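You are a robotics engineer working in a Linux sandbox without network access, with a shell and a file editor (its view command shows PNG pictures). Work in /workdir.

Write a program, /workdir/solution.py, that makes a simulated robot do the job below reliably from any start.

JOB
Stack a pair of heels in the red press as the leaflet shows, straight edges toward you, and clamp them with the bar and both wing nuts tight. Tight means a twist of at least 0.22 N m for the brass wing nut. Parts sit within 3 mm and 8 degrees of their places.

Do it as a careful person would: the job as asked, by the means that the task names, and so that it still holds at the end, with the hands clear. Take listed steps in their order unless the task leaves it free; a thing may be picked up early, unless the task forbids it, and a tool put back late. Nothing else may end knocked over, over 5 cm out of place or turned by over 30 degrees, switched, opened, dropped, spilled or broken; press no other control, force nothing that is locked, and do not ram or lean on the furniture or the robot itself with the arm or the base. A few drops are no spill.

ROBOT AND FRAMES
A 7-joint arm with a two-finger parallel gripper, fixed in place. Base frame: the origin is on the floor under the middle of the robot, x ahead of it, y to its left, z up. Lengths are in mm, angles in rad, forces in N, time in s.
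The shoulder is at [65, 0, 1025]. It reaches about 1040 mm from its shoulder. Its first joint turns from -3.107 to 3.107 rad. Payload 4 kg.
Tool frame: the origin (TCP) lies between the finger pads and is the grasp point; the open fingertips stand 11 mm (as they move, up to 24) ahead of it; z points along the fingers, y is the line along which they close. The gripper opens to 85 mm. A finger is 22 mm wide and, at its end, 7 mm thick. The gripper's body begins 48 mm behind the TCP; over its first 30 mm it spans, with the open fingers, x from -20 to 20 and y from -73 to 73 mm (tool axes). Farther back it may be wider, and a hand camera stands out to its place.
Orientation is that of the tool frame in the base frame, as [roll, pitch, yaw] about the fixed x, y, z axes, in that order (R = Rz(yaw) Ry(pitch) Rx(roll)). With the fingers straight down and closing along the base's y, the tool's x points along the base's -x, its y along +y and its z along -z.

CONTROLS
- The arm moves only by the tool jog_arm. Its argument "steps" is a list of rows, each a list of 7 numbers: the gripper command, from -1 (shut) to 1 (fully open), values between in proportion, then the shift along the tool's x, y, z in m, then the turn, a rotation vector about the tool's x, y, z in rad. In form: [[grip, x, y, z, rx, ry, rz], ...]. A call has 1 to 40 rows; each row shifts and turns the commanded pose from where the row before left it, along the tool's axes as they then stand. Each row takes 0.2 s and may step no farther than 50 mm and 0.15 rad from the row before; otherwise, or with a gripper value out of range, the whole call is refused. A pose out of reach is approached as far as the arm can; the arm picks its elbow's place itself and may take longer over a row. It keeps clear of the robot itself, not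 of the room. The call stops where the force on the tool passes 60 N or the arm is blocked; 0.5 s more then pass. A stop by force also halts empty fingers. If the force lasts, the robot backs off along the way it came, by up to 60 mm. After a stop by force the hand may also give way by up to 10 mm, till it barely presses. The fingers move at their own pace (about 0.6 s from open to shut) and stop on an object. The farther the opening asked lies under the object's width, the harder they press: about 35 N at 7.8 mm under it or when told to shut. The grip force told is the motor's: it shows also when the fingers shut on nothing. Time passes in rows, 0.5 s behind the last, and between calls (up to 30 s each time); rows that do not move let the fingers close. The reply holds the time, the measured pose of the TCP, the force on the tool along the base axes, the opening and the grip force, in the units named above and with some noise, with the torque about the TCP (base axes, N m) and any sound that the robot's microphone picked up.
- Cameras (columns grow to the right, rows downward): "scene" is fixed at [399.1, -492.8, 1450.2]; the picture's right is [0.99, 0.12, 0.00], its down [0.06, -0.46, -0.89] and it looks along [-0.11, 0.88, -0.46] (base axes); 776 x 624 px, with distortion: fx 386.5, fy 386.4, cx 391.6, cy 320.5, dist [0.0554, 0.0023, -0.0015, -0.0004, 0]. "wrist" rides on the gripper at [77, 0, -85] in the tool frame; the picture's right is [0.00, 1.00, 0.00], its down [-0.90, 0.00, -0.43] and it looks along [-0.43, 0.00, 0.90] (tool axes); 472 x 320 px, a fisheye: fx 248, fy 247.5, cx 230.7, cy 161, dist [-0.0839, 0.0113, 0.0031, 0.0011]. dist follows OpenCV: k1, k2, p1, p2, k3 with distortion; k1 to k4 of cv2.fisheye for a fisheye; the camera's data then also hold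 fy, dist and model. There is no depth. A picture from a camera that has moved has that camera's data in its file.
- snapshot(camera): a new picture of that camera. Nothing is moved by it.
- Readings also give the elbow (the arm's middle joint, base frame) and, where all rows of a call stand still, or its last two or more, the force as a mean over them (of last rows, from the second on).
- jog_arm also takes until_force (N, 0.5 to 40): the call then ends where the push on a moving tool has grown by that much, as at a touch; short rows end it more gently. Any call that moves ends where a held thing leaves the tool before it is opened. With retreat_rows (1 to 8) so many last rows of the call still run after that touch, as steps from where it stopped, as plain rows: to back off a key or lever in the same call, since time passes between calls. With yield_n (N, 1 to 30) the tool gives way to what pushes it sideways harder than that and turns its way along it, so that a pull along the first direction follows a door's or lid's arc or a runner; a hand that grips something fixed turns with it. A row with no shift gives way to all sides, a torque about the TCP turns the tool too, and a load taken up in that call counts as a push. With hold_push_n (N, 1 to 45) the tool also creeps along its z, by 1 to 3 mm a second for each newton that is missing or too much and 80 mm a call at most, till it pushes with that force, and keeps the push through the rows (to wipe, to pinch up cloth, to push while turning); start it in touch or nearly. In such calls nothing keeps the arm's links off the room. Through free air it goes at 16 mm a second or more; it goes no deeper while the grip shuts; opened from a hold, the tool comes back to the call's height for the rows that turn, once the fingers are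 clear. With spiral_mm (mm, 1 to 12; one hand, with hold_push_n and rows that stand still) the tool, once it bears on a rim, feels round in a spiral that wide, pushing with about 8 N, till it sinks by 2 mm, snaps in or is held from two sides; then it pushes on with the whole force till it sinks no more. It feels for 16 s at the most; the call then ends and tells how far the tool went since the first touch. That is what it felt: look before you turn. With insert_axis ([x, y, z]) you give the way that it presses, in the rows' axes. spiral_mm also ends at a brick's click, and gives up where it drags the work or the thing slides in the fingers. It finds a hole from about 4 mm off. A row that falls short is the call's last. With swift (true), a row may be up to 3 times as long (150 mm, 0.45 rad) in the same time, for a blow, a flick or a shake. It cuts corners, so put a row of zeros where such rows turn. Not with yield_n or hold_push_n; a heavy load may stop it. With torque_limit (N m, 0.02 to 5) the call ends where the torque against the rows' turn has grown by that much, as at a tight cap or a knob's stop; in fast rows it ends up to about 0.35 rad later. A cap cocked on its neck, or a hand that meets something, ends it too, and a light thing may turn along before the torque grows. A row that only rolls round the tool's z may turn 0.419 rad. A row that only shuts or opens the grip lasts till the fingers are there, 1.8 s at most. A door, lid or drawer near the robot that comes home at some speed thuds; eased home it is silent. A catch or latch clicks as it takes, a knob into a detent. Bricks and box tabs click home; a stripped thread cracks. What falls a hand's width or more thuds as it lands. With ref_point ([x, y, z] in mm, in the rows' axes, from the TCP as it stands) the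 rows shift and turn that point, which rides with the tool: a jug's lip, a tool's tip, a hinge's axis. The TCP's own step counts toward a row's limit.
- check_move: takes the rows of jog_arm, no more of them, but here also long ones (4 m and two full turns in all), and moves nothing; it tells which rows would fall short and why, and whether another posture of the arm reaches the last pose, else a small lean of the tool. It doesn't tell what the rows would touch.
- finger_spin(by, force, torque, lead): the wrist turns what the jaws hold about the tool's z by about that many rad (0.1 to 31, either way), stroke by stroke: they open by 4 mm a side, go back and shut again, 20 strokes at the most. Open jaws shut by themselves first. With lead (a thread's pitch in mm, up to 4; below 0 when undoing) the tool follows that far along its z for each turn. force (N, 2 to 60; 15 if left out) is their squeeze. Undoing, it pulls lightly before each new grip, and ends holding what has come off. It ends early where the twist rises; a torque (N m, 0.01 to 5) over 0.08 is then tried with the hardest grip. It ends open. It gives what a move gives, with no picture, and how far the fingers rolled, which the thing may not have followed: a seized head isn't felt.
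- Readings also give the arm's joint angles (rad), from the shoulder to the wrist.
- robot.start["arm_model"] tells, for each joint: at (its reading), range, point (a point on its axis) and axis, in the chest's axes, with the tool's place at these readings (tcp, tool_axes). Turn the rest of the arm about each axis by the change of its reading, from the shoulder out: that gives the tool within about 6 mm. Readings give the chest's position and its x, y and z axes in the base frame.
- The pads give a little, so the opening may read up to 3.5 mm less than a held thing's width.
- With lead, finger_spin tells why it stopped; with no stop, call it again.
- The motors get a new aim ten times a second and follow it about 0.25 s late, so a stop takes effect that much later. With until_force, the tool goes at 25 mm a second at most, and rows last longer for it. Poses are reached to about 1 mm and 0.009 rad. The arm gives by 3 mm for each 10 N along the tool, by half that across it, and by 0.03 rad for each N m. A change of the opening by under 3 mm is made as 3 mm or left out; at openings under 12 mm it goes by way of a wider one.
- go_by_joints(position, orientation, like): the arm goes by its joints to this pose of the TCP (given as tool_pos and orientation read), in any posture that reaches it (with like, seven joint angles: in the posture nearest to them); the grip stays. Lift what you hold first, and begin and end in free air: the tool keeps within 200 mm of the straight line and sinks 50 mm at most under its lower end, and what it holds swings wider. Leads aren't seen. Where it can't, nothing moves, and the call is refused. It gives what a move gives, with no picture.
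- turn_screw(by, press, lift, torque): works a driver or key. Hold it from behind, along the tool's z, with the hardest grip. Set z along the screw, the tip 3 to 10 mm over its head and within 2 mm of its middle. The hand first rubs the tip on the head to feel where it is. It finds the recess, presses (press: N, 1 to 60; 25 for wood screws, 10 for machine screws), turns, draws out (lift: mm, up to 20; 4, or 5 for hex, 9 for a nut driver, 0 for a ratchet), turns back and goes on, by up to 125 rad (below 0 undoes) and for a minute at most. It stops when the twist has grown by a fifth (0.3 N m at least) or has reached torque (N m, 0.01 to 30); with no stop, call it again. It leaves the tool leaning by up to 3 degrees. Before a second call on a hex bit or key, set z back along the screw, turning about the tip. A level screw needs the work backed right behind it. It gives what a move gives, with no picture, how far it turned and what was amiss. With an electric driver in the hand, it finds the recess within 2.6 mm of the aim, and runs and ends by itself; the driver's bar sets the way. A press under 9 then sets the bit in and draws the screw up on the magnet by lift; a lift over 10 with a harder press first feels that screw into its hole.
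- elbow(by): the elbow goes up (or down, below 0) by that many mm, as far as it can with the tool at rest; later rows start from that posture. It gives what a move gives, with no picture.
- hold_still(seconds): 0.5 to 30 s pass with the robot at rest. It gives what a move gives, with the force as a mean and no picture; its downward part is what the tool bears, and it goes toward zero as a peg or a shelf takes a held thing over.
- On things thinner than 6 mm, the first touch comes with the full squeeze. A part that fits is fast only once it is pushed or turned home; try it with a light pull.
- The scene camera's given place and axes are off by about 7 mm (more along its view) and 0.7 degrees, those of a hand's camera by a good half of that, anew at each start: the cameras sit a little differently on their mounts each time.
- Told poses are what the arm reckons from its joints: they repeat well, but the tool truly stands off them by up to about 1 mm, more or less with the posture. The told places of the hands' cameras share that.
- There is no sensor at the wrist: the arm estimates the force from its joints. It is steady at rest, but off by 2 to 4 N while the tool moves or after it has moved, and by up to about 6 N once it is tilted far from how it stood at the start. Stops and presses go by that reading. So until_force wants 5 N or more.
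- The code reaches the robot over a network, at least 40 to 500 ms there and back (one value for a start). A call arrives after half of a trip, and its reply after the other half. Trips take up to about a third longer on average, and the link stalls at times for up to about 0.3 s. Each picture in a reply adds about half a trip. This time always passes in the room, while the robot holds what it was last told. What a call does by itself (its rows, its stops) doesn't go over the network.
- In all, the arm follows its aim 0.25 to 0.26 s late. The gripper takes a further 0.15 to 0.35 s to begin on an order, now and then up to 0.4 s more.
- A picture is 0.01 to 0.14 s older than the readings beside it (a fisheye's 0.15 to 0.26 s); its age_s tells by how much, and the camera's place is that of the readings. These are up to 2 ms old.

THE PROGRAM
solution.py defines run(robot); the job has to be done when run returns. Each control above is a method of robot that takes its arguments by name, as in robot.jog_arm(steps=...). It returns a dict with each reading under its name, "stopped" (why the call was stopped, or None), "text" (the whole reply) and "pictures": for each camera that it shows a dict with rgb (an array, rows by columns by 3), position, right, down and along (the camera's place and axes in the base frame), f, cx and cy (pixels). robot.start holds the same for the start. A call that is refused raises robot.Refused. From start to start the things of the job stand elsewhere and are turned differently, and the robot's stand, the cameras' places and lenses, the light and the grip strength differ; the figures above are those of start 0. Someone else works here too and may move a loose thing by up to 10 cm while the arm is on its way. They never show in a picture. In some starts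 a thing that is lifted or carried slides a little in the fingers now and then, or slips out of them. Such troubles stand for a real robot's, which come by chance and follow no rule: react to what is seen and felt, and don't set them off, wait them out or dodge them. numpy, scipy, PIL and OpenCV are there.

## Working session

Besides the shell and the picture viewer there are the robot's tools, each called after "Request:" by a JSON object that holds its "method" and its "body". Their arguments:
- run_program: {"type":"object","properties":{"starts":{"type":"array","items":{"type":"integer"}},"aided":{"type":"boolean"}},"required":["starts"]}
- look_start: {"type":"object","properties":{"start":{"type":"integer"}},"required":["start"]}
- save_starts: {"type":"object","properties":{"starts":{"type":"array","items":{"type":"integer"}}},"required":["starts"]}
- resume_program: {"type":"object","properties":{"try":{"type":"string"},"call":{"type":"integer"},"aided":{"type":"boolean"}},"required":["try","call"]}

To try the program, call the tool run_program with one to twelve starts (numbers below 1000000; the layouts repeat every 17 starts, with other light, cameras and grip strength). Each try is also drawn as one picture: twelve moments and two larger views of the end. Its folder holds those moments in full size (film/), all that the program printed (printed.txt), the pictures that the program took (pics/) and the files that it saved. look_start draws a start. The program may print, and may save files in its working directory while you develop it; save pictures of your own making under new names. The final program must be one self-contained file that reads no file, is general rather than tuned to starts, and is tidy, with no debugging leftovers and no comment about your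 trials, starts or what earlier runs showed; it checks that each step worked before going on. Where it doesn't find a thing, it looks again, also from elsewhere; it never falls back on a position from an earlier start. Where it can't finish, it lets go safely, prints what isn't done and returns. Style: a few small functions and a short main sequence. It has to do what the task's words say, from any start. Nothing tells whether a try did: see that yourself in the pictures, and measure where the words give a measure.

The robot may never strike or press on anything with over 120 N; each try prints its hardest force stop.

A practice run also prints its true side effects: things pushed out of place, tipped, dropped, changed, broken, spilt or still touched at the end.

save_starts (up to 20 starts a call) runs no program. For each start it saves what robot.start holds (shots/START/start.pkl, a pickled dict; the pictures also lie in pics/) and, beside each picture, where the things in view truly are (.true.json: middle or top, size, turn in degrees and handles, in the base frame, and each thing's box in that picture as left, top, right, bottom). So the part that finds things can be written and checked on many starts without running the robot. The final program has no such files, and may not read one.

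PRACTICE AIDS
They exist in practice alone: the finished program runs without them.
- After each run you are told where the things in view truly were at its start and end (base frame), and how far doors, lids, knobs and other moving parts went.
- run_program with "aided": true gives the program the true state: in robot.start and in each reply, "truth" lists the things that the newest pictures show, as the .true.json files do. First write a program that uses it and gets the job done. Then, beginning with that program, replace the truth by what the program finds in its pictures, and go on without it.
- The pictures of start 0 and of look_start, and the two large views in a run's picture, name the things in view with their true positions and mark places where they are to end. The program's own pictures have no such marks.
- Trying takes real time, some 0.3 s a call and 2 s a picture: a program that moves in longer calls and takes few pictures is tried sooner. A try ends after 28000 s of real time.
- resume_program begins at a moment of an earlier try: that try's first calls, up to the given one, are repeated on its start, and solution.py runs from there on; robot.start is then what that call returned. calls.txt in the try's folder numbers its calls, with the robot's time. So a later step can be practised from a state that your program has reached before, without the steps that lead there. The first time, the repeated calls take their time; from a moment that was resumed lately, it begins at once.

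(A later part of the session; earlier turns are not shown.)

Request:
{"method": "run_program", "body": {"starts": [3,4,5,6,7,8]}}

```text
start 3: the program ran to its end; ended at 1251 s after 627 calls; force stops 0; side effects: none; picture: runs/027_start3/film.png
truly, at the start (base frame, mm): cream heel lift middle [216.0, 422.0, 744.0], turned 83.0 degrees; cream heel lift middle [547.0, 67.0, 744.0], turned -151.0 degrees; orange heel lift middle [668.0, 231.0, 744.0], turned -127.0 degrees; orange heel lift middle [306.0, 607.0, 744.0], turned -37.0 degrees; brown heel lift middle [140.0, 366.0, 744.0], turned 117.0 degrees; brown heel lift middle [505.0, 188.0, 744.0], turned -130.0 degrees; black top piece middle [574.0, 294.0, 744.0], turned -82.0 degrees; black top piece middle [152.0, 503.0, 744.0], turned -95.0 degrees; press bar middle [333.0, 240.0, 746.0], turned 157.0 degrees; brass wing nut middle [282.0, 492.0, 748.0], turned 149.0 degrees; brass wing nut middle [601.0, 145.0, 748.0], turned 36.0 degrees; red lasting pin middle [-4.0, 630.0, 764.0], turned -45.0 degrees; red lasting pin middle [21.0, 655.0, 764.0], turned -45.0 degrees; red lasting pin middle [-26.0, 653.0, 764.0], turned -45.0 degrees; red lasting pin middle [-2.0, 677.0, 764.0], turned -45.0 degrees
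truly, at the end (base frame, mm): cream heel lift middle [427.0, 308.0, 756.0], turned -45.0 degrees; cream heel lift middle [372.0, 364.0, 756.0], turned -45.0 degrees; orange heel lift middle [427.0, 308.0, 764.0], turned -45.0 degrees; orange heel lift middle [371.0, 364.0, 764.0], turned -45.0 degrees; brown heel lift middle [427.0, 307.0, 772.0], turned -44.0 degrees; brown heel lift middle [371.0, 363.0, 772.0], turned -45.0 degrees; black top piece middle [371.0, 363.0, 780.0], turned -45.0 degrees; black top piece middle [426.0, 307.0, 780.0], turned -45.0 degrees; press bar middle [397.0, 335.0, 790.0], turned 135.0 degrees; brass wing nut middle [466.0, 267.0, 806.0], turned 149.0 degrees; brass wing nut middle [330.0, 402.0, 806.0], turned -142.0 degrees; heel leaflet middle [592.0, 528.0, 873.0], turned -45.0 degrees
 0.7, -1.5] 
nut 1 0.82 [95.91  0.17 43.69  0.    0.   -1.98] 1098.2
KEEP step13 538 1098.2
nut -1 0.83 [-95.86   0.07  44.06   0.     0.    94.68] 1106.9
 stroke 18.7 -0.09 16.8 [0.2, 0.4, -0.1] 
 stroke 18.55 -0.03 16.8 [-1.6, 1.9, -1.2] 
 stroke 18.4 -0.11 16.8 [-1.0, -0.1, -1.6] 
 stroke 18.25 -0.01 16.8 [-0.4, -0.8, 1.1] 
 stroke 18.1 0.07 16.8 [-1.3, -1.9, -1.7] 
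 stroke 17.95 0.07 16.8 [-0.5, -2.5, -0.9] 
 stroke 17.8 0.0 16.8 [-2.1, -2.1, -0.6] 
 stroke 17.65 0.07 16.8 [-0.6, -1.4, -1.0] 
 stroke 17.5 0.0 16.8 [-1.5, -2.8, -0.3] 
 stroke 17.35 -0.14 16.8 [-0.9, 0.2, -0.7] 
 stroke 17.2 0.14 16.8 [-1.8, -1.8, 0.3] 
 stroke 17.05 -0.08 16.8 [-2.0, -1.7, -0.3] 
 stroke 16.9 0.0 16.8 [-2.0, -2.8, -2.1] 
 stroke 16.75 -0.12 16.8 [-1.5, -3.1, -1.2] 
 stroke 16.6 -0.11 16.8 [-0.9, -1.2, -1.3] 
 stroke 16.45 0.05 16.8 [-1.7, -2.4, -1.6] 
 stroke 16.3 -0.04 16.8 [-0.8, -2.2, -2.7] 
 stroke 16.15 -0.08 16.8 [0.1, -1.3, -1.8] 
 stroke 16.0 -0.1 16.8 [-2.7, -2.9, -2.3] 
 stroke 15.85 -0.03 16.8 [-3.5, -2.9, -0.7] 
 stroke 15.7 -0.06 16.8 [-3.4, -2.3, -1.1] 
 stroke 15.55 -0.09 16.8 [0.2, -0.6, -1.3] 
 stroke 15.4 -0.08 16.3 [-1.2, 0.1, -1.7] 
 stroke 15.25 0.07 15.6 [1.3, 0.2, -1.2] 
 stroke 15.1 0.6 17.2 [-0.5, -0.6, -2.1] 
 stroke 14.95 0.81 17.2 [1.2, 0.7, -1.4] 
nut -1 0.81 [-95.82   0.03  43.31   0.     0.    83.55] 1163.1
KEEP step14 579 1163.1
nut 1 0.87 [95.91  0.2  43.79  0.    0.   -1.88] 1180.2
 stroke 18.7 -0.09 16.8 [-0.3, 0.3, -1.8] 
 stroke 18.55 -0.13 16.1 [-1.8, 1.0, -1.7] 
 stroke 18.4 0.1 16.1 [0.2, -0.3, -1.4] 
 stroke 18.25 0.1 16.1 [-0.8, -0.1, -1.8] 
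 stroke 18.1 -0.01 16.1 [-3.1, 0.8, -1.2] 
 stroke 17.95 0.09 16.1 [-3.1, -2.1, -0.8] 
 stroke 17.8 0.15 16.1 [-3.6, 0.8, -2.0] 
 stroke 17.65 0.05 16.1 [-4.1, 0.3, -0.8] 
 stroke 17.5 0.09 16.1 [-3.4, -1.1, 0.1] 
 stroke 17.35 0.15 16.1 [-3.8, 0.6, -0.1] 
 stroke 17.2 0.12 16.3 [-4.2, 1.0, -1.6] 
 stroke 17.05 0.3 16.3 [-3.7, -0.1, -0.8] 
 stroke 16.9 0.21 16.3 [-3.6, 0.2, -1.5] 
 stroke 16.75 0.39 16.3 [-4.2, -0.1, -1.6] 
 stroke 16.6 0.36 16.3 [-3.8, 2.6, 0.2] 
 stroke 16.45 0.34 16.3 [-4.0, 1.3, -0.1] 
 stroke 16.3 0.37 16.8 [-2.6, 1.3, -1.5] 
 stroke 16.15 0.4 16.8 [-4.3, 1.4, -0.9] 
 stroke 16.0 0.54 16.8 [-2.0, 2.0, -0.7] 
 stroke 15.85 0.44 16.8 [-2.3, 2.8, -0.4] 
 stroke 15.7 0.67 17.2 [-2.4, 2.0, -1.0] 
 stroke 15.55 0.68 17.6 [2.0, 2.6, -2.5] 
 stroke 15.4 0.73 18.0 [1.7, 1.3, -1.3] 
nut 1 0.87 [95.96  0.18 43.4   0.    0.   13.23] 1239.2
Done: both heels are stacked and clamped.

start 4: the program ran to its end; ended at 1429 s after 877 calls; force stops 0; side effects: none; picture: runs/027_start4/film.png
truly, at the start (base frame, mm): cream heel lift middle [380.0, 525.0, 744.0], turned 105.0 degrees; cream heel lift middle [523.0, 77.0, 744.0], turned 95.0 degrees; orange heel lift middle [445.0, 144.0, 744.0], turned -84.0 degrees; orange heel lift middle [330.0, 643.0, 744.0], turned 55.0 degrees; brown heel lift middle [184.0, 367.0, 744.0], turned -63.0 degrees; brown heel lift middle [686.0, 228.0, 744.0], turned -160.0 degrees; black top piece middle [546.0, 219.0, 744.0], turned -115.0 degrees; black top piece middle [228.0, 442.0, 744.0], turned 24.0 degrees; press bar middle [292.0, 230.0, 746.0], turned -48.0 degrees; brass wing nut middle [620.0, 187.0, 748.0], turned -95.0 degrees; brass wing nut middle [373.0, 271.0, 748.0], turned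 -39.0 degrees
truly, at the end (base frame, mm): cream heel lift middle [373.0, 364.0, 756.0], turned -45.0 degrees; cream heel lift middle [428.0, 309.0, 756.0], turned -45.0 degrees; orange heel lift middle [371.0, 364.0, 764.0], turned -43.0 degrees; orange heel lift middle [427.0, 309.0, 764.0], turned -45.0 degrees; brown heel lift middle [371.0, 363.0, 772.0], turned -45.0 degrees; brown heel lift middle [427.0, 308.0, 772.0], turned -45.0 degrees; black top piece middle [371.0, 362.0, 780.0], turned -45.0 degrees; black top piece middle [426.0, 307.0, 780.0], turned -45.0 degrees; press bar middle [398.0, 334.0, 790.0], turned 135.0 degrees; brass wing nut middle [466.0, 267.0, 806.0], turned 169.0 degrees; brass wing nut middle [330.0, 402.0, 806.0], turned -138.0 degrees; heel leaflet middle [626.0, 507.0, 873.0], turned -45.0 degrees
, -1.3] 
 stroke 6.07 0.11 16.7 [-0.2, -4.8, -2.1] 
 stroke 2.94 0.29 16.7 [-1.9, -4.8, -2.4] 
 stroke 0.0 0.13 16.7 [0.9, -3.4, -3.0] 
nut 1 0.76 [ 95.91  -0.45  43.65   0.     0.   175.67] 1320.3
KEEP step13 792 1320.3
nut -1 0.9 [-95.92   0.09  43.77   0.     0.   100.91] 1332.7
 stroke 18.7 0.25 16.7 [-2.7, 1.1, -1.9] 
 stroke 18.55 0.27 16.7 [-3.3, 1.5, -1.1] 
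 stroke 18.4 0.21 16.7 [-1.3, 1.0, -1.8] 
 stroke 18.25 0.14 16.7 [-1.6, -0.2, -1.6] 
 stroke 18.1 0.11 16.7 [-2.0, 0.8, -0.9] 
 stroke 17.95 0.2 16.7 [-2.5, 2.6, -1.7] 
 stroke 17.8 0.18 16.7 [-0.4, 4.0, -2.1] 
 stroke 17.65 0.04 16.7 [-2.2, 3.9, -1.7] 
 stroke 17.5 0.0 16.7 [-1.3, 4.4, -1.3] 
 stroke 17.35 0.17 16.7 [-2.2, 1.2, -2.7] 
 stroke 17.2 0.17 16.7 [0.3, 0.1, -3.0] 
 stroke 17.05 0.13 16.7 [1.4, 0.5, -0.8] 
 stroke 16.9 0.07 16.7 [0.7, -2.1, -2.0] 
 stroke 16.75 0.2 16.7 [1.1, -0.7, -2.7] 
 stroke 16.6 0.24 16.7 [1.2, -0.6, -2.2] 
 stroke 16.45 0.13 16.7 [-0.9, -1.3, -0.9] 
 stroke 16.3 -0.03 16.7 [-1.0, -0.9, -1.4] 
 stroke 16.15 -0.07 16.7 [-2.5, -1.9, -1.2] 
 stroke 16.0 0.04 16.7 [-1.1, 0.1, -2.0] 
 stroke 15.85 0.08 16.7 [-2.2, -0.1, -1.7] 
 stroke 15.7 0.06 16.7 [-1.2, -0.8, -1.4] 
 stroke 15.55 0.18 16.7 [-3.8, -2.1, -2.0] 
 stroke 15.4 0.15 16.7 [-2.8, -0.1, -1.1] 
 stroke 15.25 0.05 16.1 [-2.7, 1.8, -2.0] 
 stroke 15.1 0.36 16.1 [-1.4, 2.0, -2.7] 
 stroke 14.95 0.72 16.4 [0.5, 3.0, -1.8] 
nut -1 0.78 [-95.86   0.11  43.01   0.     0.    87.1 ] 1372.9
KEEP step14 836 1372.9
nut 1 0.8 [95.92 -0.42 43.58  0.    0.   -4.22] 1386.8
 stroke 18.7 0.16 16.7 [-0.5, -3.7, -1.1] 
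 stroke 18.55 0.19 16.4 [-2.6, -2.3, -1.2] 
 stroke 18.4 0.28 15.5 [-1.5, -1.1, -2.5] 
 stroke 18.25 0.49 16.1 [-1.5, -2.4, -1.7] 
 stroke 18.1 0.33 16.1 [-2.1, -1.9, -1.3] 
 stroke 17.95 0.31 16.1 [-1.0, -2.5, -2.8] 
 stroke 17.8 0.44 16.1 [-2.2, -2.0, -2.3] 
 stroke 17.65 0.38 16.1 [-2.1, -1.4, -2.4] 
 stroke 17.5 0.22 16.1 [-2.9, -1.3, -0.8] 
 stroke 17.35 0.37 16.1 [-2.4, -1.1, -2.6] 
 stroke 17.2 0.55 16.1 [-1.8, -1.7, -3.2] 
 stroke 17.05 0.48 16.1 [-2.1, -1.3, -1.6] 
 stroke 16.9 0.5 16.1 [-1.1, -2.2, -2.8] 
 stroke 16.75 0.54 16.1 [-1.4, -2.2, -2.6] 
 stroke 16.6 0.63 16.1 [-2.4, -2.7, -2.4] 
 stroke 16.45 0.68 16.1 [-0.9, -2.5, -1.8] 
 stroke 16.3 0.53 16.1 [-1.6, -1.8, -2.2] 
 stroke 16.15 0.66 16.4 [-1.2, -1.6, -2.1] 
 stroke 16.0 0.57 16.4 [-2.6, -1.0, -1.9] 
 stroke 15.85 0.82 16.4 [-0.6, -2.4, -0.1] 
nut 1 0.81 [95.89 -0.29 43.27  0.    0.   34.6 ] 1420.1
Done: both heels are stacked and clamped.

start 5: the program ran to its end; ended at 332 s after 160 calls; force stops 0; side effects: none; picture: runs/027_start5/film.png
truly, at the start (base frame, mm): cream heel lift middle [166.0, 583.0, 744.0], turned 99.0 degrees; cream heel lift middle [610.0, 354.0, 744.0], turned 126.0 degrees; orange heel lift middle [344.0, 233.0, 744.0], turned -98.0 degrees; orange heel lift middle [82.0, 701.0, 744.0], turned -179.0 degrees; brown heel lift middle [25.0, 545.0, 744.0], turned -143.0 degrees; brown heel lift middle [420.0, 295.0, 744.0], turned 64.0 degrees; black top piece middle [471.0, 212.0, 744.0], turned -51.0 degrees; black top piece middle [213.0, 755.0, 744.0], turned -119.0 degrees; press bar middle [186.0, 383.0, 746.0], turned 146.0 degrees; brass wing nut middle [459.0, 409.0, 748.0], turned -108.0 degrees; brass wing nut middle [272.0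, 617.0, 748.0], turned 146.0 degrees; red lasting pin middle [-110.0, 736.0, 764.0], turned -45.0 degrees; red lasting pin middle [-85.0, 761.0, 764.0], turned -45.0 degrees; red lasting pin middle [-132.0, 759.0, 764.0], turned -45.0 degrees; red lasting pin middle [-107.0, 783.0, 764.0], turned -45.0 degrees
truly, at the end (base frame, mm): cream heel lift middle [266.0, 469.0, 756.0], turned -45.0 degrees; cream heel lift middle [653.0, 414.0, 744.0], turned 129.0 degrees; orange heel lift middle [344.0, 233.0, 744.0], turned -98.0 degrees; orange heel lift middle [82.0, 701.0, 744.0], turned -179.0 degrees; brown heel lift middle [25.0, 545.0, 744.0], turned -143.0 degrees; brown heel lift middle [420.0, 295.0, 744.0], turned 64.0 degrees; black top piece middle [471.0, 212.0, 744.0], turned -51.0 degrees; black top piece middle [213.0, 755.0, 744.0], turned -119.0 degrees; press bar middle [186.0, 383.0, 746.0], turned 146.0 degrees; brass wing nut middle [459.0, 409.0, 748.0], turned -108.0 degrees; brass wing nut middle [272.0, 617.0, 748.0], turned 146.0 degrees; heel leaflet middle [502.0, 623.0, 873.0], turned -45.0 degrees
[('orange', -334, 37), ('brown', -264, -115), ('cream', 286, 166), ('black', -276, 166), ('nut', 141, 96), ('cream', -187, 12), ('orange', 182, -111), ('brown', 194, -12), ('black', 288, -35), ('bar', -34, -115), ('nut', -138, 110)]
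KEEP step0 43 77.0
near cream 0.0 [-0.  0.  0.  0.  0.  0.]
not there cream
shift cream yaw 3.14 w 59.0 lean 0 [-187.4    12.33] [-210.    5.] 0.52
near cream 0.95 [-0.05 -0.31 -0.01  0.    0.    0.1 ]
took cream level 0.22 gap 58.8 59.0 at [-188.   13.    0.    0.    0.  144.] 127.4
near cream 0.92 [ 0.25 -0.06 -0.02  0.    0.    0.2 ]
took cream level 0.4 gap 58.8 59.0 at [-210.    4.   -0.    0.    0.  175.] 160.2
 line_up 0.92 slip [ 0.54  0.13 -0.41  0.06  0.17  0.25] off [ 0.89  0.61 42.32 -0.05  0.    0.38] lag [-0.65 -0.2 ]
 line_up 0.95 slip [ 0.74  0.3  -0.27 -0.04  0.07  0.3 ] off [ 0.1  -0.41 32.64 -0.15 -0.1   0.45] lag [-0.2   0.18]
down cream -1 [ 0.46 -0.19  0.24 -0.15 -0.1   0.45] [1.0, -0.2, 1.6] 179.2
KEEP step1 92 181.9
stack ('cream', 1): no cream part was found that can be taken
KEEP trouble92 92 181.9
stack ('cream', 1): no cream part was found that can be taken
KEEP trouble108 108 215.7
stack ('cream', 1): no cream part was found that can be taken
KEEP trouble124 124 250.4
stack ('cream', 1): no cream part was found that can be taken
KEEP trouble140 140 285.7
stack ('cream', 1): no cream part was found that can be taken
KEEP trouble156 156 321.6
Stopped, as no cream part was found that can be taken. Not done: [('stack', 'cream', 1), ('stack', 'orange', -1), ('stack', 'orange', 1), ('stack', 'brown', -1), ('stack', 'brown', 1), ('stack', 'black', -1), ('stack', 'black', 1), ('stack', 'bar', -1), ('start_nut', -1), ('run_down', -1), ('start_nut', 1), ('run_down', 1), ('tighten', -1), ('tighten', 1)]

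start 6: the program ran to its end; ended at 985 s after 587 calls; force stops 0; side effects: none; picture: runs/027_start6/film.png
truly, at the start (base frame, mm): cream heel lift middle [304.0, 466.0, 744.0], turned -79.0 degrees; cream heel lift middle [542.0, 152.0, 744.0], turned -67.0 degrees; orange heel lift middle [463.0, 89.0, 744.0], turned -97.0 degrees; orange heel lift middle [193.0, 587.0, 744.0], turned -7.0 degrees; brown heel lift middle [222.0, 416.0, 744.0], turned 50.0 degrees; brown heel lift middle [686.0, 144.0, 744.0], turned -26.0 degrees; black top piece middle [626.0, 273.0, 744.0], turned -134.0 degrees; black top piece middle [353.0, 594.0, 744.0], turned 86.0 degrees; press bar middle [348.0, 214.0, 746.0], turned -66.0 degrees; brass wing nut middle [476.0, 421.0, 748.0], turned 83.0 degrees; brass wing nut middle [532.0, 337.0, 748.0], turned 134.0 degrees
truly, at the end (base frame, mm): cream heel lift middle [463.0, 274.0, 756.0], turned -45.0 degrees; cream heel lift middle [408.0, 329.0, 756.0], turned -45.0 degrees; orange heel lift middle [407.0, 328.0, 764.0], turned -46.0 degrees; orange heel lift middle [462.0, 273.0, 764.0], turned -45.0 degrees; brown heel lift middle [462.0, 272.0, 772.0], turned -45.0 degrees; brown heel lift middle [407.0, 328.0, 772.0], turned -45.0 degrees; black top piece middle [406.0, 327.0, 780.0], turned -46.0 degrees; black top piece middle [462.0, 272.0, 780.0], turned -45.0 degrees; press bar middle [434.0, 299.0, 790.0], turned 135.0 degrees; brass wing nut middle [501.0, 231.0, 806.0], turned -1.0 degrees; brass wing nut middle [366.0, 367.0, 806.0], turned 42.0 degrees; heel leaflet middle [627.0, 493.0, 873.0], turned -45.0 degrees
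.68 0.26 16.8 [-1.6, -0.1, 1.9] 
 stroke 28.54 0.11 16.8 [-3.2, -1.2, 1.7] 
 stroke 25.4 0.13 16.8 [-2.7, -1.5, 1.4] 
 stroke 22.26 0.21 16.8 [-3.1, -1.0, 1.2] 
 stroke 19.12 0.0 16.8 [-2.4, -0.6, 1.4] 
 stroke 15.98 0.21 16.8 [-1.8, 0.8, 0.7] 
 stroke 12.84 0.12 16.8 [-2.4, -0.6, 2.4] 
 stroke 9.69 0.23 16.8 [-1.5, -0.9, 2.5] 
 stroke 6.55 0.14 16.8 [-2.4, -1.0, 1.2] 
 stroke 3.41 0.28 16.8 [-2.1, -2.2, 2.1] 
 stroke 0.27 0.19 16.8 [-2.7, 0.6, 0.7] 
 stroke 0.0 0.01 16.8 [0.2, -1.3, 2.0] 
nut 1 0.81 [ 95.87  -0.13  43.49   0.     0.   151.07] 884.6
KEEP step13 516 884.6
nut -1 0.81 [-95.89   0.03  43.67   0.     0.    71.23] 892.4
 stroke 18.7 0.17 16.8 [-1.7, 0.2, 2.5] 
 stroke 18.55 0.26 16.8 [-1.3, 2.4, 1.7] 
 stroke 18.4 0.24 16.8 [-2.4, 1.8, 2.3] 
 stroke 18.25 0.36 16.8 [-1.0, 1.8, 0.1] 
 stroke 18.1 0.34 16.8 [-0.6, 2.1, 1.8] 
 stroke 17.95 0.32 16.8 [-1.1, 2.3, 3.1] 
 stroke 17.8 0.19 16.8 [-0.9, 2.4, 3.1] 
 stroke 17.65 0.13 16.8 [1.1, 1.6, 0.9] 
 stroke 17.5 0.08 16.8 [1.4, 0.5, 0.9] 
 stroke 17.35 0.18 16.8 [2.3, 1.1, 0.9] 
 stroke 17.2 0.11 16.8 [1.2, 1.0, 0.4] 
 stroke 17.05 0.09 16.8 [0.7, 0.8, 1.0] 
 stroke 16.9 0.15 16.8 [1.4, 0.1, 1.4] 
 stroke 16.75 0.17 16.8 [1.4, 1.0, 0.6] 
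 stroke 16.6 0.04 16.8 [1.1, 0.7, 1.5] 
 stroke 16.45 0.19 16.8 [2.1, 1.0, 1.8] 
 stroke 16.3 0.18 16.8 [2.2, 1.7, 0.9] 
 stroke 16.15 0.05 16.8 [1.3, 0.4, 1.4] 
 stroke 16.0 0.13 16.8 [2.3, 1.4, -0.1] 
 stroke 15.85 0.07 16.4 [-2.3, 1.6, 2.3] 
 stroke 15.7 -0.03 15.9 [-2.1, 0.3, 1.3] 
 stroke 15.55 0.47 16.4 [-2.3, 0.3, 0.8] 
 stroke 15.4 0.93 17.2 [-0.8, 2.5, 2.5] 
nut -1 0.81 [-95.89   0.14  43.41   0.     0.    86.83] 934.8
KEEP step14 554 934.8
nut 1 0.86 [ 95.88  -0.14  43.88   0.     0.   151.43] 950.2
 stroke 18.7 0.3 16.8 [-2.0, -1.6, 2.3] 
 stroke 18.55 0.23 16.4 [-2.6, -1.0, 1.0] 
 stroke 18.4 0.29 15.9 [-2.3, -0.8, 1.6] 
 stroke 18.25 0.23 15.9 [-2.8, -2.8, 1.6] 
 stroke 18.1 0.15 15.9 [0.5, -1.1, 1.6] 
 stroke 17.95 0.23 15.9 [-0.1, -0.9, 1.2] 
 stroke 17.8 0.24 15.9 [-1.0, -1.6, 1.7] 
 stroke 17.65 0.21 15.9 [0.0, -1.2, 1.5] 
 stroke 17.5 0.53 15.9 [-2.5, -0.6, 1.1] 
 stroke 17.35 0.58 15.9 [-2.9, -1.7, 1.4] 
 stroke 17.2 0.51 15.9 [-3.9, -0.9, 2.7] 
 stroke 17.05 0.47 15.9 [-1.4, 1.2, 2.7] 
 stroke 16.9 0.67 16.4 [-3.0, -1.0, 2.1] 
 stroke 16.75 0.66 16.4 [-1.5, 0.0, 2.0] 
 stroke 16.6 0.67 16.4 [-3.4, -0.5, 1.8] 
 stroke 16.45 0.76 16.4 [-3.7, 0.7, 2.0] 
nut 1 0.84 [95.86 -0.12 43.35  0.    0.   44.22] 978.0
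Done: both heels are stacked and clamped.

start 7: the program ran to its end; ended at 1071 s after 644 calls; force stops 0; side effects: none; picture: runs/027_start7/film.png
truly, at the start (base frame, mm): cream heel lift middle [332.0, 704.0, 744.0], turned 66.0 degrees; cream heel lift middle [485.0, 154.0, 744.0], turned 65.0 degrees; orange heel lift middle [414.0, 232.0, 744.0], turned 31.0 degrees; orange heel lift middle [287.0, 594.0, 744.0], turned -28.0 degrees; brown heel lift middle [184.0, 697.0, 744.0], turned -39.0 degrees; brown heel lift middle [529.0, 337.0, 744.0], turned 122.0 degrees; black top piece middle [571.0, 242.0, 744.0], turned -164.0 degrees; black top piece middle [495.0, 524.0, 744.0], turned 177.0 degrees; press bar middle [272.0, 406.0, 746.0], turned -27.0 degrees; brass wing nut middle [389.0, 645.0, 748.0], turned 118.0 degrees; brass wing nut middle [539.0, 437.0, 748.0], turned -35.0 degrees; red lasting pin middle [-4.0, 771.0, 764.0], turned -45.0 degrees
truly, at the end (base frame, mm): cream heel lift middle [428.0, 451.0, 756.0], turned -45.0 degrees; cream heel lift middle [372.0, 505.0, 756.0], turned -45.0 degrees; orange heel lift middle [427.0, 450.0, 764.0], turned -45.0 degrees; orange heel lift middle [372.0, 506.0, 764.0], turned -45.0 degrees; brown heel lift middle [427.0, 449.0, 772.0], turned -45.0 degrees; brown heel lift middle [371.0, 505.0, 772.0], turned -45.0 degrees; black top piece middle [426.0, 448.0, 780.0], turned -45.0 degrees; black top piece middle [370.0, 504.0, 780.0], turned -46.0 degrees; press bar middle [397.0, 476.0, 790.0], turned -45.0 degrees; brass wing nut middle [330.0, 544.0, 806.0], turned 21.0 degrees; brass wing nut middle [466.0, 408.0, 806.0], turned 15.0 degrees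; heel leaflet middle [592.0, 670.0, 873.0], turned -45.0 degrees
1 15.7 [-0.9, -3.6, -0.8] 
 stroke 0.0 0.16 15.7 [1.5, -3.5, 0.6] 
nut 1 0.84 [95.86 -0.11 43.57  0.    0.   45.21] 953.4
KEEP step13 557 953.4
nut -1 0.78 [-95.87   0.1   43.8    0.     0.    65.82] 967.6
 stroke 18.7 0.04 16.8 [-1.4, -0.3, 1.0] 
 stroke 18.55 0.02 16.8 [-1.5, -1.0, -0.4] 
 stroke 18.4 -0.01 16.8 [-0.8, -2.1, 0.4] 
 stroke 18.25 -0.02 16.8 [-0.5, 0.9, 0.3] 
 stroke 18.1 -0.04 16.8 [-0.4, -0.2, -0.7] 
 stroke 17.95 -0.11 16.8 [-1.4, -2.2, 0.1] 
 stroke 17.8 -0.13 16.8 [-2.1, -1.6, 0.2] 
 stroke 17.65 0.04 16.8 [-1.3, -1.4, -0.3] 
 stroke 17.5 0.01 16.8 [-2.4, -0.8, -0.5] 
 stroke 17.35 -0.04 16.8 [-0.6, 0.1, -0.8] 
 stroke 17.2 -0.25 16.8 [0.2, -0.4, -1.4] 
 stroke 17.05 -0.12 16.8 [0.3, 0.0, -0.6] 
 stroke 16.9 0.02 16.8 [0.2, 0.5, -0.7] 
 stroke 16.75 -0.09 16.8 [-0.9, -0.7, -0.4] 
 stroke 16.6 0.04 16.8 [-1.4, -0.1, -1.5] 
 stroke 16.45 -0.14 16.8 [0.1, -0.1, -0.6] 
 stroke 16.3 0.02 16.8 [-1.1, -0.1, -1.5] 
 stroke 16.15 -0.05 16.8 [-1.0, -1.5, -1.2] 
 stroke 16.0 -0.05 16.8 [0.0, 0.0, -1.3] 
 stroke 15.85 -0.2 16.0 [-1.9, -2.6, -0.7] 
 stroke 15.7 0.16 16.0 [1.8, -0.7, -1.0] 
 stroke 15.55 0.39 16.8 [-0.2, -2.8, 0.6] 
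 stroke 15.4 0.55 17.3 [0.8, -2.7, 1.3] 
 stroke 15.25 0.56 17.6 [0.4, 0.3, -0.9] 
 stroke 15.1 0.84 18.9 [1.6, 0.0, -0.5] 
nut -1 0.78 [-95.93   0.18  43.24   0.     0.    66.9 ] 1011.1
KEEP step14 600 1011.1
nut 1 0.82 [95.89 -0.08 43.62  0.    0.   46.23] 1025.0
 stroke 18.7 0.07 16.8 [-2.2, -0.7, 0.9] 
 stroke 18.55 -0.15 16.0 [-1.0, -0.8, 1.3] 
 stroke 18.4 0.08 16.0 [-1.1, -1.4, 0.9] 
 stroke 18.25 0.13 16.0 [-0.4, -1.3, -0.6] 
 stroke 18.1 0.12 16.0 [-1.4, -1.1, 0.4] 
 stroke 17.95 0.13 16.0 [-1.8, 0.6, 1.5] 
 stroke 17.8 0.11 16.0 [-0.6, 0.3, 0.6] 
 stroke 17.65 0.02 16.0 [-0.1, 1.0, -0.9] 
 stroke 17.5 0.11 16.0 [-0.2, -0.3, -1.5] 
 stroke 17.35 0.12 16.0 [0.3, 0.5, -1.1] 
 stroke 17.2 0.09 16.0 [-1.2, 0.2, -0.7] 
 stroke 17.05 0.21 16.0 [-1.8, 0.0, 0.0] 
 stroke 16.9 0.21 16.0 [-1.4, 0.8, -0.4] 
 stroke 16.75 0.21 16.0 [0.9, 0.2, 0.6] 
 stroke 16.6 0.17 16.3 [-0.5, -0.2, -0.5] 
 stroke 16.45 0.17 16.3 [-1.9, -0.8, -0.1] 
 stroke 16.3 0.21 16.3 [-0.4, 0.1, -0.2] 
 stroke 16.15 0.38 16.3 [-1.4, -0.6, -1.1] 
 stroke 16.0 0.41 16.3 [-0.5, 0.1, -0.5] 
 stroke 15.85 0.33 16.8 [-1.4, -1.1, -1.0] 
 stroke 15.7 0.56 16.8 [-0.2, -0.1, -2.2] 
 stroke 15.55 0.38 16.8 [-0.5, 0.2, 1.1] 
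 stroke 15.4 0.71 17.3 [-0.5, -0.6, 1.7] 
nut 1 0.86 [95.92 -0.1  43.41  0.    0.   59.94] 1062.2
Done: both heels are stacked and clamped.

start 8: the program ran to its end; ended at 607 s after 337 calls; force stops 0; side effects: none; picture: runs/027_start8/film.png
truly, at the start (base frame, mm): cream heel lift middle [571.0, 147.0, 744.0], turned -26.0 degrees; cream heel lift middle [411.0, -111.0, 744.0], turned -177.0 degrees; orange heel lift middle [310.0, -70.0, 744.0], turned 32.0 degrees; orange heel lift middle [576.0, 265.0, 744.0], turned 96.0 degrees; brown heel lift middle [369.0, 82.0, 744.0], turned -62.0 degrees; brown heel lift middle [443.0, -198.0, 744.0], turned -160.0 degrees; black top piece middle [523.0, -106.0, 744.0], turned -112.0 degrees; black top piece middle [442.0, 326.0, 744.0], turned 88.0 degrees; press bar middle [287.0, 267.0, 746.0], turned -90.0 degrees; brass wing nut middle [325.0, -1.0, 748.0], turned -169.0 degrees; brass wing nut middle [392.0, 174.0, 748.0], turned 48.0 degrees; red lasting pin middle [393.0, 598.0, 764.0], turned -90.0 degrees; red lasting pin middle [428.0, 598.0, 764.0], turned -90.0 degrees; red lasting pin middle [393.0, 630.0, 764.0], turned -90.0 degrees; red lasting pin middle [428.0, 630.0, 764.0], turned -90.0 degrees; red lasting pin middle [393.0, 662.0, 764.0], turned -90.0 degrees
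truly, at the end (base frame, mm): cream heel lift middle [471.0, 143.0, 756.0], turned -90.0 degrees; cream heel lift middle [471.0, 67.0, 756.0], turned 91.0 degrees; orange heel lift middle [470.0, 67.0, 764.0], turned -91.0 degrees; orange heel lift middle [470.0, 144.0, 764.0], turned -90.0 degrees; brown heel lift middle [468.0, 144.0, 772.0], turned -90.0 degrees; brown heel lift middle [469.0, 66.0, 772.0], turned -90.0 degrees; black top piece middle [628.0, 44.0, 753.0], turned -168.0 degrees; black top piece middle [442.0, 326.0, 744.0], turned 88.0 degrees; press bar middle [287.0, 267.0, 746.0], turned -90.0 degrees; brass wing nut middle [325.0, -1.0, 748.0], turned -169.0 degrees; brass wing nut middle [392.0, 174.0, 748.0], turned 48.0 degrees; heel leaflet middle [742.0, 105.0, 873.0], turned -90.0 degrees
85 slip [-0.31 -0.16 -0.77 -0.1  -0.64 -0.11] off [ 0.35  0.56 37.65 -0.27 -0.58 -0.47] lag [-0.64  0.48]
 line_up 0.84 slip [-0.14  0.4  -0.64 -0.09 -0.53  0.12] off [-0.38  0.38 27.63  0.03  0.27 -0.23] lag [-0.5   0.14]
down orange 1 [-0.48 -0.44  0.34 -0.03  0.04 -0.  ] [-0.7, -1.7, 2.1] 363.5
KEEP step4 206 365.8
near brown 0.96 [-0.34  0.33 -0.04  0.    0.   -0.3 ]
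took brown level 0.7 gap 56.0 56.0 at [  23. -100.   -0.    0.    0.   28.] 385.0
 line_up 0.89 slip [-0.07  0.58 -0.78  0.11  0.37  0.06] off [-0.45  0.   28.32  0.11  0.49  0.41] lag [ 0.55 -0.4 ]
 line_up 0.88 slip [-0.28  0.83 -0.65  0.16  0.28  0.21] off [ 0.64  0.35 18.65  0.28 -0.12  0.56] lag [0.69 0.12]
 line_up 0.92 slip [-0.12  0.53 -0.66 -0.04  0.45  0.16] off [-0.17 -0.07 18.53 -0.21 -0.06  0.03] lag [ 0.54 -0.29]
down brown -1 [ 0.09 -0.35  0.23 -0.15  0.05  0.03] [0.5, -2.0, 1.8] 398.9
KEEP step5 230 401.0
near brown 0.95 [-0.19 -0.59 -0.08  0.    0.    0.12]
took brown level 0.9 gap 56.0 56.0 at [302. -25.  -0.   0.   0. -69.] 421.6
 line_up 0.8 slip [ 0.96  0.63 -0.86  0.07 -0.17  0.08] off [ 0.73 -0.34 27.77  0.07 -0.17  0.11] lag [ 0.85 -0.31]
 line_up 0.84 slip [ 0.97  0.34 -0.9   0.02 -0.29  0.08] off [-0.    0.65 18.38  0.02 -0.3   0.13] lag [ 0.01 -0.55]
 line_up 0.8 slip [ 1.13  0.38 -0.64  0.18 -0.37  0.11] off [ 0.31 -0.13 18.45  0.18 -0.38  0.12] lag [ 0.37 -0.36]
down brown 1 [ 0.31 -0.1   0.75 -0.   -0.38  0.12] [0.4, -0.6, 2.9] 436.5
KEEP step6 254 438.8
near black 1.0 [ 0.28  0.12 -0.05  0.    0.   -0.2 ]
took black level 0.8 gap 52.7 54.5 at [211.  56.  -0.   0.   0. -22.] 457.5
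stack ('black', -1): the arm did not get there (stopped in row 12: the held thing left the tool; the commanded pose is now the measured one)
KEEP trouble266 266 460.4
stack ('black', -1): no black part was found that can be taken
KEEP trouble282 282 491.7
shift black yaw 3.14 w 54.5 lean 0.3 [ 61.38 161.62] [ 60. 110.] 1.05
not workable black [ 60.4  162.3    9.99  -9.75 -20.17 102.39]
stack ('black', -1): no black part was found that can be taken
KEEP trouble301 301 532.3
stack ('black', -1): no black part was found that can be taken
KEEP trouble317 317 565.0
stack ('black', -1): no black part was found that can be taken
KEEP trouble333 333 597.5
Stopped, as no black part was found that can be taken. Not done: [('stack', 'black', -1), ('stack', 'black', 1), ('stack', 'bar', -1), ('start_nut', -1), ('run_down', -1), ('start_nut', 1), ('run_down', 1), ('tighten', -1), ('tighten', 1)]
```

```bash
cd /workdir && for s in 3 4 6 7; do echo == $s; grep -v -e stroke -e line_up -e '^near' -e '^took' -e '^down' runs/027_start$s/printed.txt | cut -c1-170; done
```

```text
== 3
[('black', -293, -53), ('orange', 262, 117), ('orange', -255, 125), ('black', 153, 95), ('cream', 291, -84), ('cream', -189, -66), ('brown', -205, -160), ('brown', 177, -
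KEEP step0 43 78.8
not there cream
KEEP step1 77 143.6
KEEP step2 98 184.4
KEEP step3 119 225.4
KEEP step4 141 271.5
KEEP step5 165 314.1
KEEP step6 186 353.1
KEEP step7 207 391.5
shift black yaw 0 w 54.5 lean 0 [-292.48  -52.55] [-240.  -65.] 1.05
KEEP step8 243 461.4
KEEP step9 267 504.4
rolled on
stand [-180.  -65.] 3.14 [ 0.62 -0.39  2.59 21.12  0.97 82.42] 556.0
not there nut
stand [180. -65.] 0 [ -0.26  -0.25   3.25  21.42  -4.13 -87.33] 612.8
touch [-0.36 -0.13  6.79 -0.26  0.77  0.11] [0.616, 0.756, -0.588, 1.649, 0.497, 0.904, 0.976]
wound [  -0.18   -0.7     6.29   -0.15    0.78 -114.88] [0.939, 0.66, -0.047, 1.686, 0.031, 0.789, -0.634] [-0.2, -0.24, -0.05] None
caught [  -0.23   -0.68    6.29   -0.27    0.78 -114.88] [-2.8, 0.9, -2.0] 666.6
KEEP step10 349 669.7
nut -1 0.84 [-95.77   0.02  50.43   0.     0.    60.41] 675.7
nut -1 0.87 [-95.86   0.07  43.89   0.     0.    94.51] 827.7
KEEP step11 416 827.7
start_nut (1,): no nut part was found that can be taken
KEEP trouble416 416 827.7
not there nut
touch [ 0.72 -0.34  6.35  0.01  0.01  0.07] [0.726, 0.656, 0.232, 1.702, -0.208, 0.792, -1.168]
wound [ -0.39  -0.21   5.96  -0.32  -0.39 -81.64] [0.988, 0.719, 0.634, 1.709, -0.515, 0.869, -2.335] [0.05, -0.04, -0.06] None
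caught [ -0.34  -0.15   5.96  -0.21  -0.28 -81.64] [-1.5, -1.4, -1.7] 937.0
KEEP step12 468 939.7
nut 1 0.89 [95.74  0.16 50.27  0.    0.   99.82] 954.5
nut 1 0.82 [95.91  0.17 43.69  0.    0.   -1.98] 1098.2
KEEP step13 538 1098.2
nut -1 0.83 [-95.86   0.07  44.06   0.     0.    94.68] 1106.9
nut -1 0.81 [-95.82   0.03  43.31   0.     0.    83.55] 1163.1
KEEP step14 579 1163.1
nut 1 0.87 [95.91  0.2  43.79  0.    0.   -1.88] 1180.2
nut 1 0.87 [95.96  0.18 43.4   0.    0.   13.23] 1239.2
Done: both heels are stacked and clamped.
== 4
[('cream', -146, 123), ('orange', -263, 170), ('brown', 278, 129), ('cream', 272, -92), ('orange', 167, -103), ('brown', -174, -129), ('black', -195, -44), ('black', 186,
KEEP step0 43 60.0
KEEP step1 67 105.5
not there cream
stack ('cream', 1): the cream part is not seen well in the fingers
KEEP trouble92 92 140.3
shift cream yaw 0 w 59.0 lean 0 [ 252.16 -166.45] [ 240. -170.] -0.0
KEEP step2 148 246.5
stack ('orange', -1): the orange part is not seen well in the fingers
KEEP trouble166 166 272.2
KEEP step3 207 339.6
stack ('orange', 1): the orange part did not slide down to its seat
KEEP trouble234 234 375.2
KEEP step4 278 446.1
KEEP step5 299 476.4
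shift brown yaw 0 w 56.0 lean 0 [278.04 128.88] [210. 110.] 1.05
KEEP step6 338 542.0
KEEP step7 362 574.2
stack ('black', 1): the black part is not seen well in the fingers
KEEP trouble377 377 596.4
KEEP step8 418 664.8
KEEP step9 439 695.8
not workable nut [269.65  58.9    8.47  90.29   1.18 -50.89]
shift nut yaw 4.71 w 38 lean 0 [ 26.32 -61.92] [  30. -100.] -1.05
rolled on
shift nut yaw 4.71 w 38 lean 0 [ 27.01 -61.6 ] [  30. -100.] 1.05
not workable nut [ 19.8  -97.79   7.92  87.74 -22.49  63.88]
shift nut yaw 4.71 w 38 lean 0 [  28.7  -102.32] [  30. -100.] -2.09
stand [180. -65.] 0 [ -0.51  -1.11   2.77  21.37  -2.43 -81.42] 820.9
not there nut
shift nut yaw 4.71 w 38 lean 0 [261.83  52.73] [240.  40.] -0.52
not there nut
stand [180. -65.] 0 [  0.01  -0.61  13.43  21.21  -2.9  -81.16] 889.0
not there nut
stand [180. -65.] 0 [  0.22   0.39  17.69  20.84   2.59 -98.17] 922.6
touch [-0.23  0.18  7.9  -0.01 -0.18  0.08] [0.702, 0.723, -0.475, 1.655, 0.44, 0.878, 0.983]
wound [   0.14   -0.28    7.3     0.09   -0.24 -114.79] [0.986, 0.677, 0.03, 1.639, -0.044, 0.853, -0.592] [0.3, -0.05, 0.19] None
caught [   0.1    -0.35    7.41    0.09   -0.42 -114.91] [-3.3, -1.9, -6.0] 960.2
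KEEP step10 600 962.7
nut -1 0.78 [-95.85   0.25  50.44   0.     0.    66.22] 968.0
nut -1 0.84 [-95.95   0.12  43.75   0.     0.   100.7 ] 1089.4
KEEP step11 667 1089.4
shift nut yaw 4.71 w 38 lean 0 [145.57 -81.29] [ 150. -100.] 1.05
stand [180. -65.] 0 [ -1.33  -0.49   3.82  21.08   2.48 -97.98] 1152.2
touch [-0.46  0.43  7.53  0.01  0.92 -0.39] [1.059, 0.787, 0.824, 1.684, -0.7, 0.998, -0.775]
wound [   1.13    0.48    7.23    0.22    1.04 -104.66] [1.243, 0.939, 1.182, 1.73, -0.972, 1.15, -2.388] [-0.06, 0.11, 0.16] None
caught [   1.12    0.43    7.33    0.22    0.92 -104.66] [0.8, -0.7, -2.0] 1191.0
KEEP step12 727 1193.2
nut 1 0.83 [95.86 -0.28 50.11  0.    0.   75.86] 1208.4
nut 1 0.76 [ 95.91  -0.45  43.65   0.     0.   175.67] 1320.3
KEEP step13 792 1320.3
nut -1 0.9 [-95.92   0.09  43.77   0.     0.   100.91] 1332.7
nut -1 0.78 [-95.86   0.11  43.01   0.     0.    87.1 ] 1372.9
KEEP step14 836 1372.9
nut 1 0.8 [95.92 -0.42 43.58  0.    0.   -4.22] 1386.8
nut 1 0.81 [95.89 -0.29 43.27  0.    0.   34.6 ] 1420.1
Done: both heels are stacked and clamped.
== 6
[('orange', -372, 33), ('black', -263, 152), ('black', 154, 117), ('nut', -57, 116), ('nut', 42, 96), ('cream', 180, -29), ('cream', -210, 24), ('orange', 168, -129), ('b
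KEEP step0 43 67.1
KEEP step1 67 107.2
KEEP step2 88 143.8
KEEP step3 112 178.7
KEEP step4 133 213.0
KEEP step5 154 248.1
KEEP step6 178 282.4
shift black yaw 1.57 w 51.0 lean 0 [154.08 117.11] [150. 110.] -2.62
KEEP step7 215 352.4
shift black yaw 4.71 w 51.0 lean 0 [-263.1   151.59] [-240.  110.] -0.0
KEEP step8 251 409.0
KEEP step9 272 442.4
stand [-180.  -30.] 3.14 [-0.25 -1.49  2.16 21.47  1.22 89.92] 473.1
touch [-0.59 -0.12  6.75 -0.5  -0.12  0.25] [0.552, 0.714, -0.515, 1.693, 0.45, 0.852, 1.089]
wound [   0.52    1.05    6.15   -0.39   -0.   -113.94] [0.883, 0.651, 0.016, 1.695, -0.014, 0.801, -0.501] [0.08, 0.16, 0.09] None
caught [   0.48    1.07    6.15   -0.5    -0.   -114.29] [-0.3, 0.1, 2.5] 512.7
KEEP step10 314 515.0
nut -1 0.83 [-95.83   0.15  50.46   0.     0.    66.49] 520.5
nut -1 0.8 [-95.88   0.05  43.78   0.     0.    71.49] 645.9
KEEP step11 381 645.9
shift nut yaw 1.57 w 38 lean 0 [-56.47 116.11] [-60. 110.] -0.0
stand [-180.  -30.] 3.14 [ 0.32 -0.78  2.85 21.38 -1.28 98.13] 699.2
touch [-0.26 -0.27  6.52  0.14 -0.01 -0.26] [0.695, 0.7, 0.351, 1.628, -0.302, 0.873, -1.016]
wound [ -0.67  -0.06   6.02   0.03   0.28 -90.84] [0.93, 0.773, 0.752, 1.662, -0.639, 0.955, -2.314] [-0.02, -0.12, 0.29] None
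caught [ -0.62  -0.06   6.02   0.14   0.28 -90.84] [-2.1, 0.2, -0.9] 743.1
KEEP step12 446 745.4
nut 1 0.83 [95.75 -0.07 50.28  0.    0.   91.01] 758.9
nut 1 0.81 [ 95.87  -0.13  43.49   0.     0.   151.07] 884.6
KEEP step13 516 884.6
nut -1 0.81 [-95.89   0.03  43.67   0.     0.    71.23] 892.4
nut -1 0.81 [-95.89   0.14  43.41   0.     0.    86.83] 934.8
KEEP step14 554 934.8
nut 1 0.86 [ 95.88  -0.14  43.88   0.     0.   151.43] 950.2
nut 1 0.84 [95.86 -0.12 43.35  0.    0.   44.22] 978.0
Done: both heels are stacked and clamped.
== 7
[('brown', -308, 4), ('cream', -206, 116), ('black', 35, 103), ('cream', 291, -165), ('orange', 186, -161), ('orange', -160, 3), ('brown', 191, -5), ('black', 287, -43), 
KEEP step0 43 63.1
KEEP step1 67 110.3
shift cream yaw 3.14 w 59.0 lean 0.3 [-205.89  115.88] [-240.  -65.] 0.52
KEEP step2 103 171.4
KEEP step3 124 205.2
KEEP step4 145 237.9
KEEP step5 169 273.1
shift brown yaw 0 w 56.0 lean 0.3 [-307.34    3.65] [-240.  -30.] -0.0
KEEP step6 205 328.8
KEEP step7 229 362.9
shift black yaw 0 w 54.5 lean 0 [287.5  -42.65] [240. -30.] -0.52
KEEP step8 265 424.7
KEEP step9 286 456.8
shift nut yaw 4.71 w 38 lean 0 [127.09  72.94] [180.  75.] 0.52
not workable nut [174.5   85.18   8.4   89.43  23.22  45.61]
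shift nut yaw 1.57 w 38 lean 0.3 [-126.33  113.13] [-180.    5.] -0.0
stand [   0. -135.] 3.14 [-0.85  0.65  2.93 20.85  1.66 82.4 ] 546.9
touch [-0.22 -0.07  7.14  0.06 -0.68 -0.42] [0.881, 0.963, -0.515, 1.141, 0.468, 1.148, 0.951]
wound [  -0.54    0.91    6.74    0.3    -0.8  -114.96] [1.082, 0.904, -0.051, 1.15, 0.038, 1.093, -0.782] [0.17, -0.09, 0.05] None
caught [  -0.57    0.98    7.04    0.17   -0.68 -114.95] [0.3, -4.3, -5.1] 587.9
KEEP step10 368 590.5
nut -1 0.78 [-95.77   0.09  50.55   0.     0.    66.49] 595.9
nut -1 0.71 [-95.88   0.09  43.82   0.     0.    65.9 ] 722.8
KEEP step11 435 722.8
shift nut yaw 0 w 20 lean 0 [181.68  78.21] [180.  75.] -2.09
stand [   0. -135.] 3.14 [ 0.18 -1.    1.6  21.34  0.26 82.85] 783.6
touch [ 0.32 -0.45  6.81  0.44 -0.54 -0.32] [0.956, 0.838, 0.33, 1.328, -0.297, 1.018, -1.349]
wound [  0.24   0.06   6.51   0.22  -0.42 -71.99] [1.115, 0.887, 0.635, 1.339, -0.546, 1.08, -2.435] [0.01, -0.06, 0.15] None
caught [  0.32   0.09   6.51   0.39  -0.42 -71.94] [0.2, -1.1, -0.5] 821.5
KEEP step12 492 823.7
nut 1 0.9 [ 95.75  -0.17  50.14   0.     0.   108.93] 837.3
nut 1 0.84 [95.86 -0.11 43.57  0.    0.   45.21] 953.4
KEEP step13 557 953.4
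nut -1 0.78 [-95.87   0.1   43.8    0.     0.    65.82] 967.6
nut -1 0.78 [-95.93   0.18  43.24   0.     0.    66.9 ] 1011.1
KEEP step14 600 1011.1
nut 1 0.82 [95.89 -0.08 43.62  0.    0.   46.23] 1025.0
nut 1 0.86 [95.92 -0.1  43.41  0.    0.   59.94] 1062.2
Done: both heels are stacked and clamped.
```

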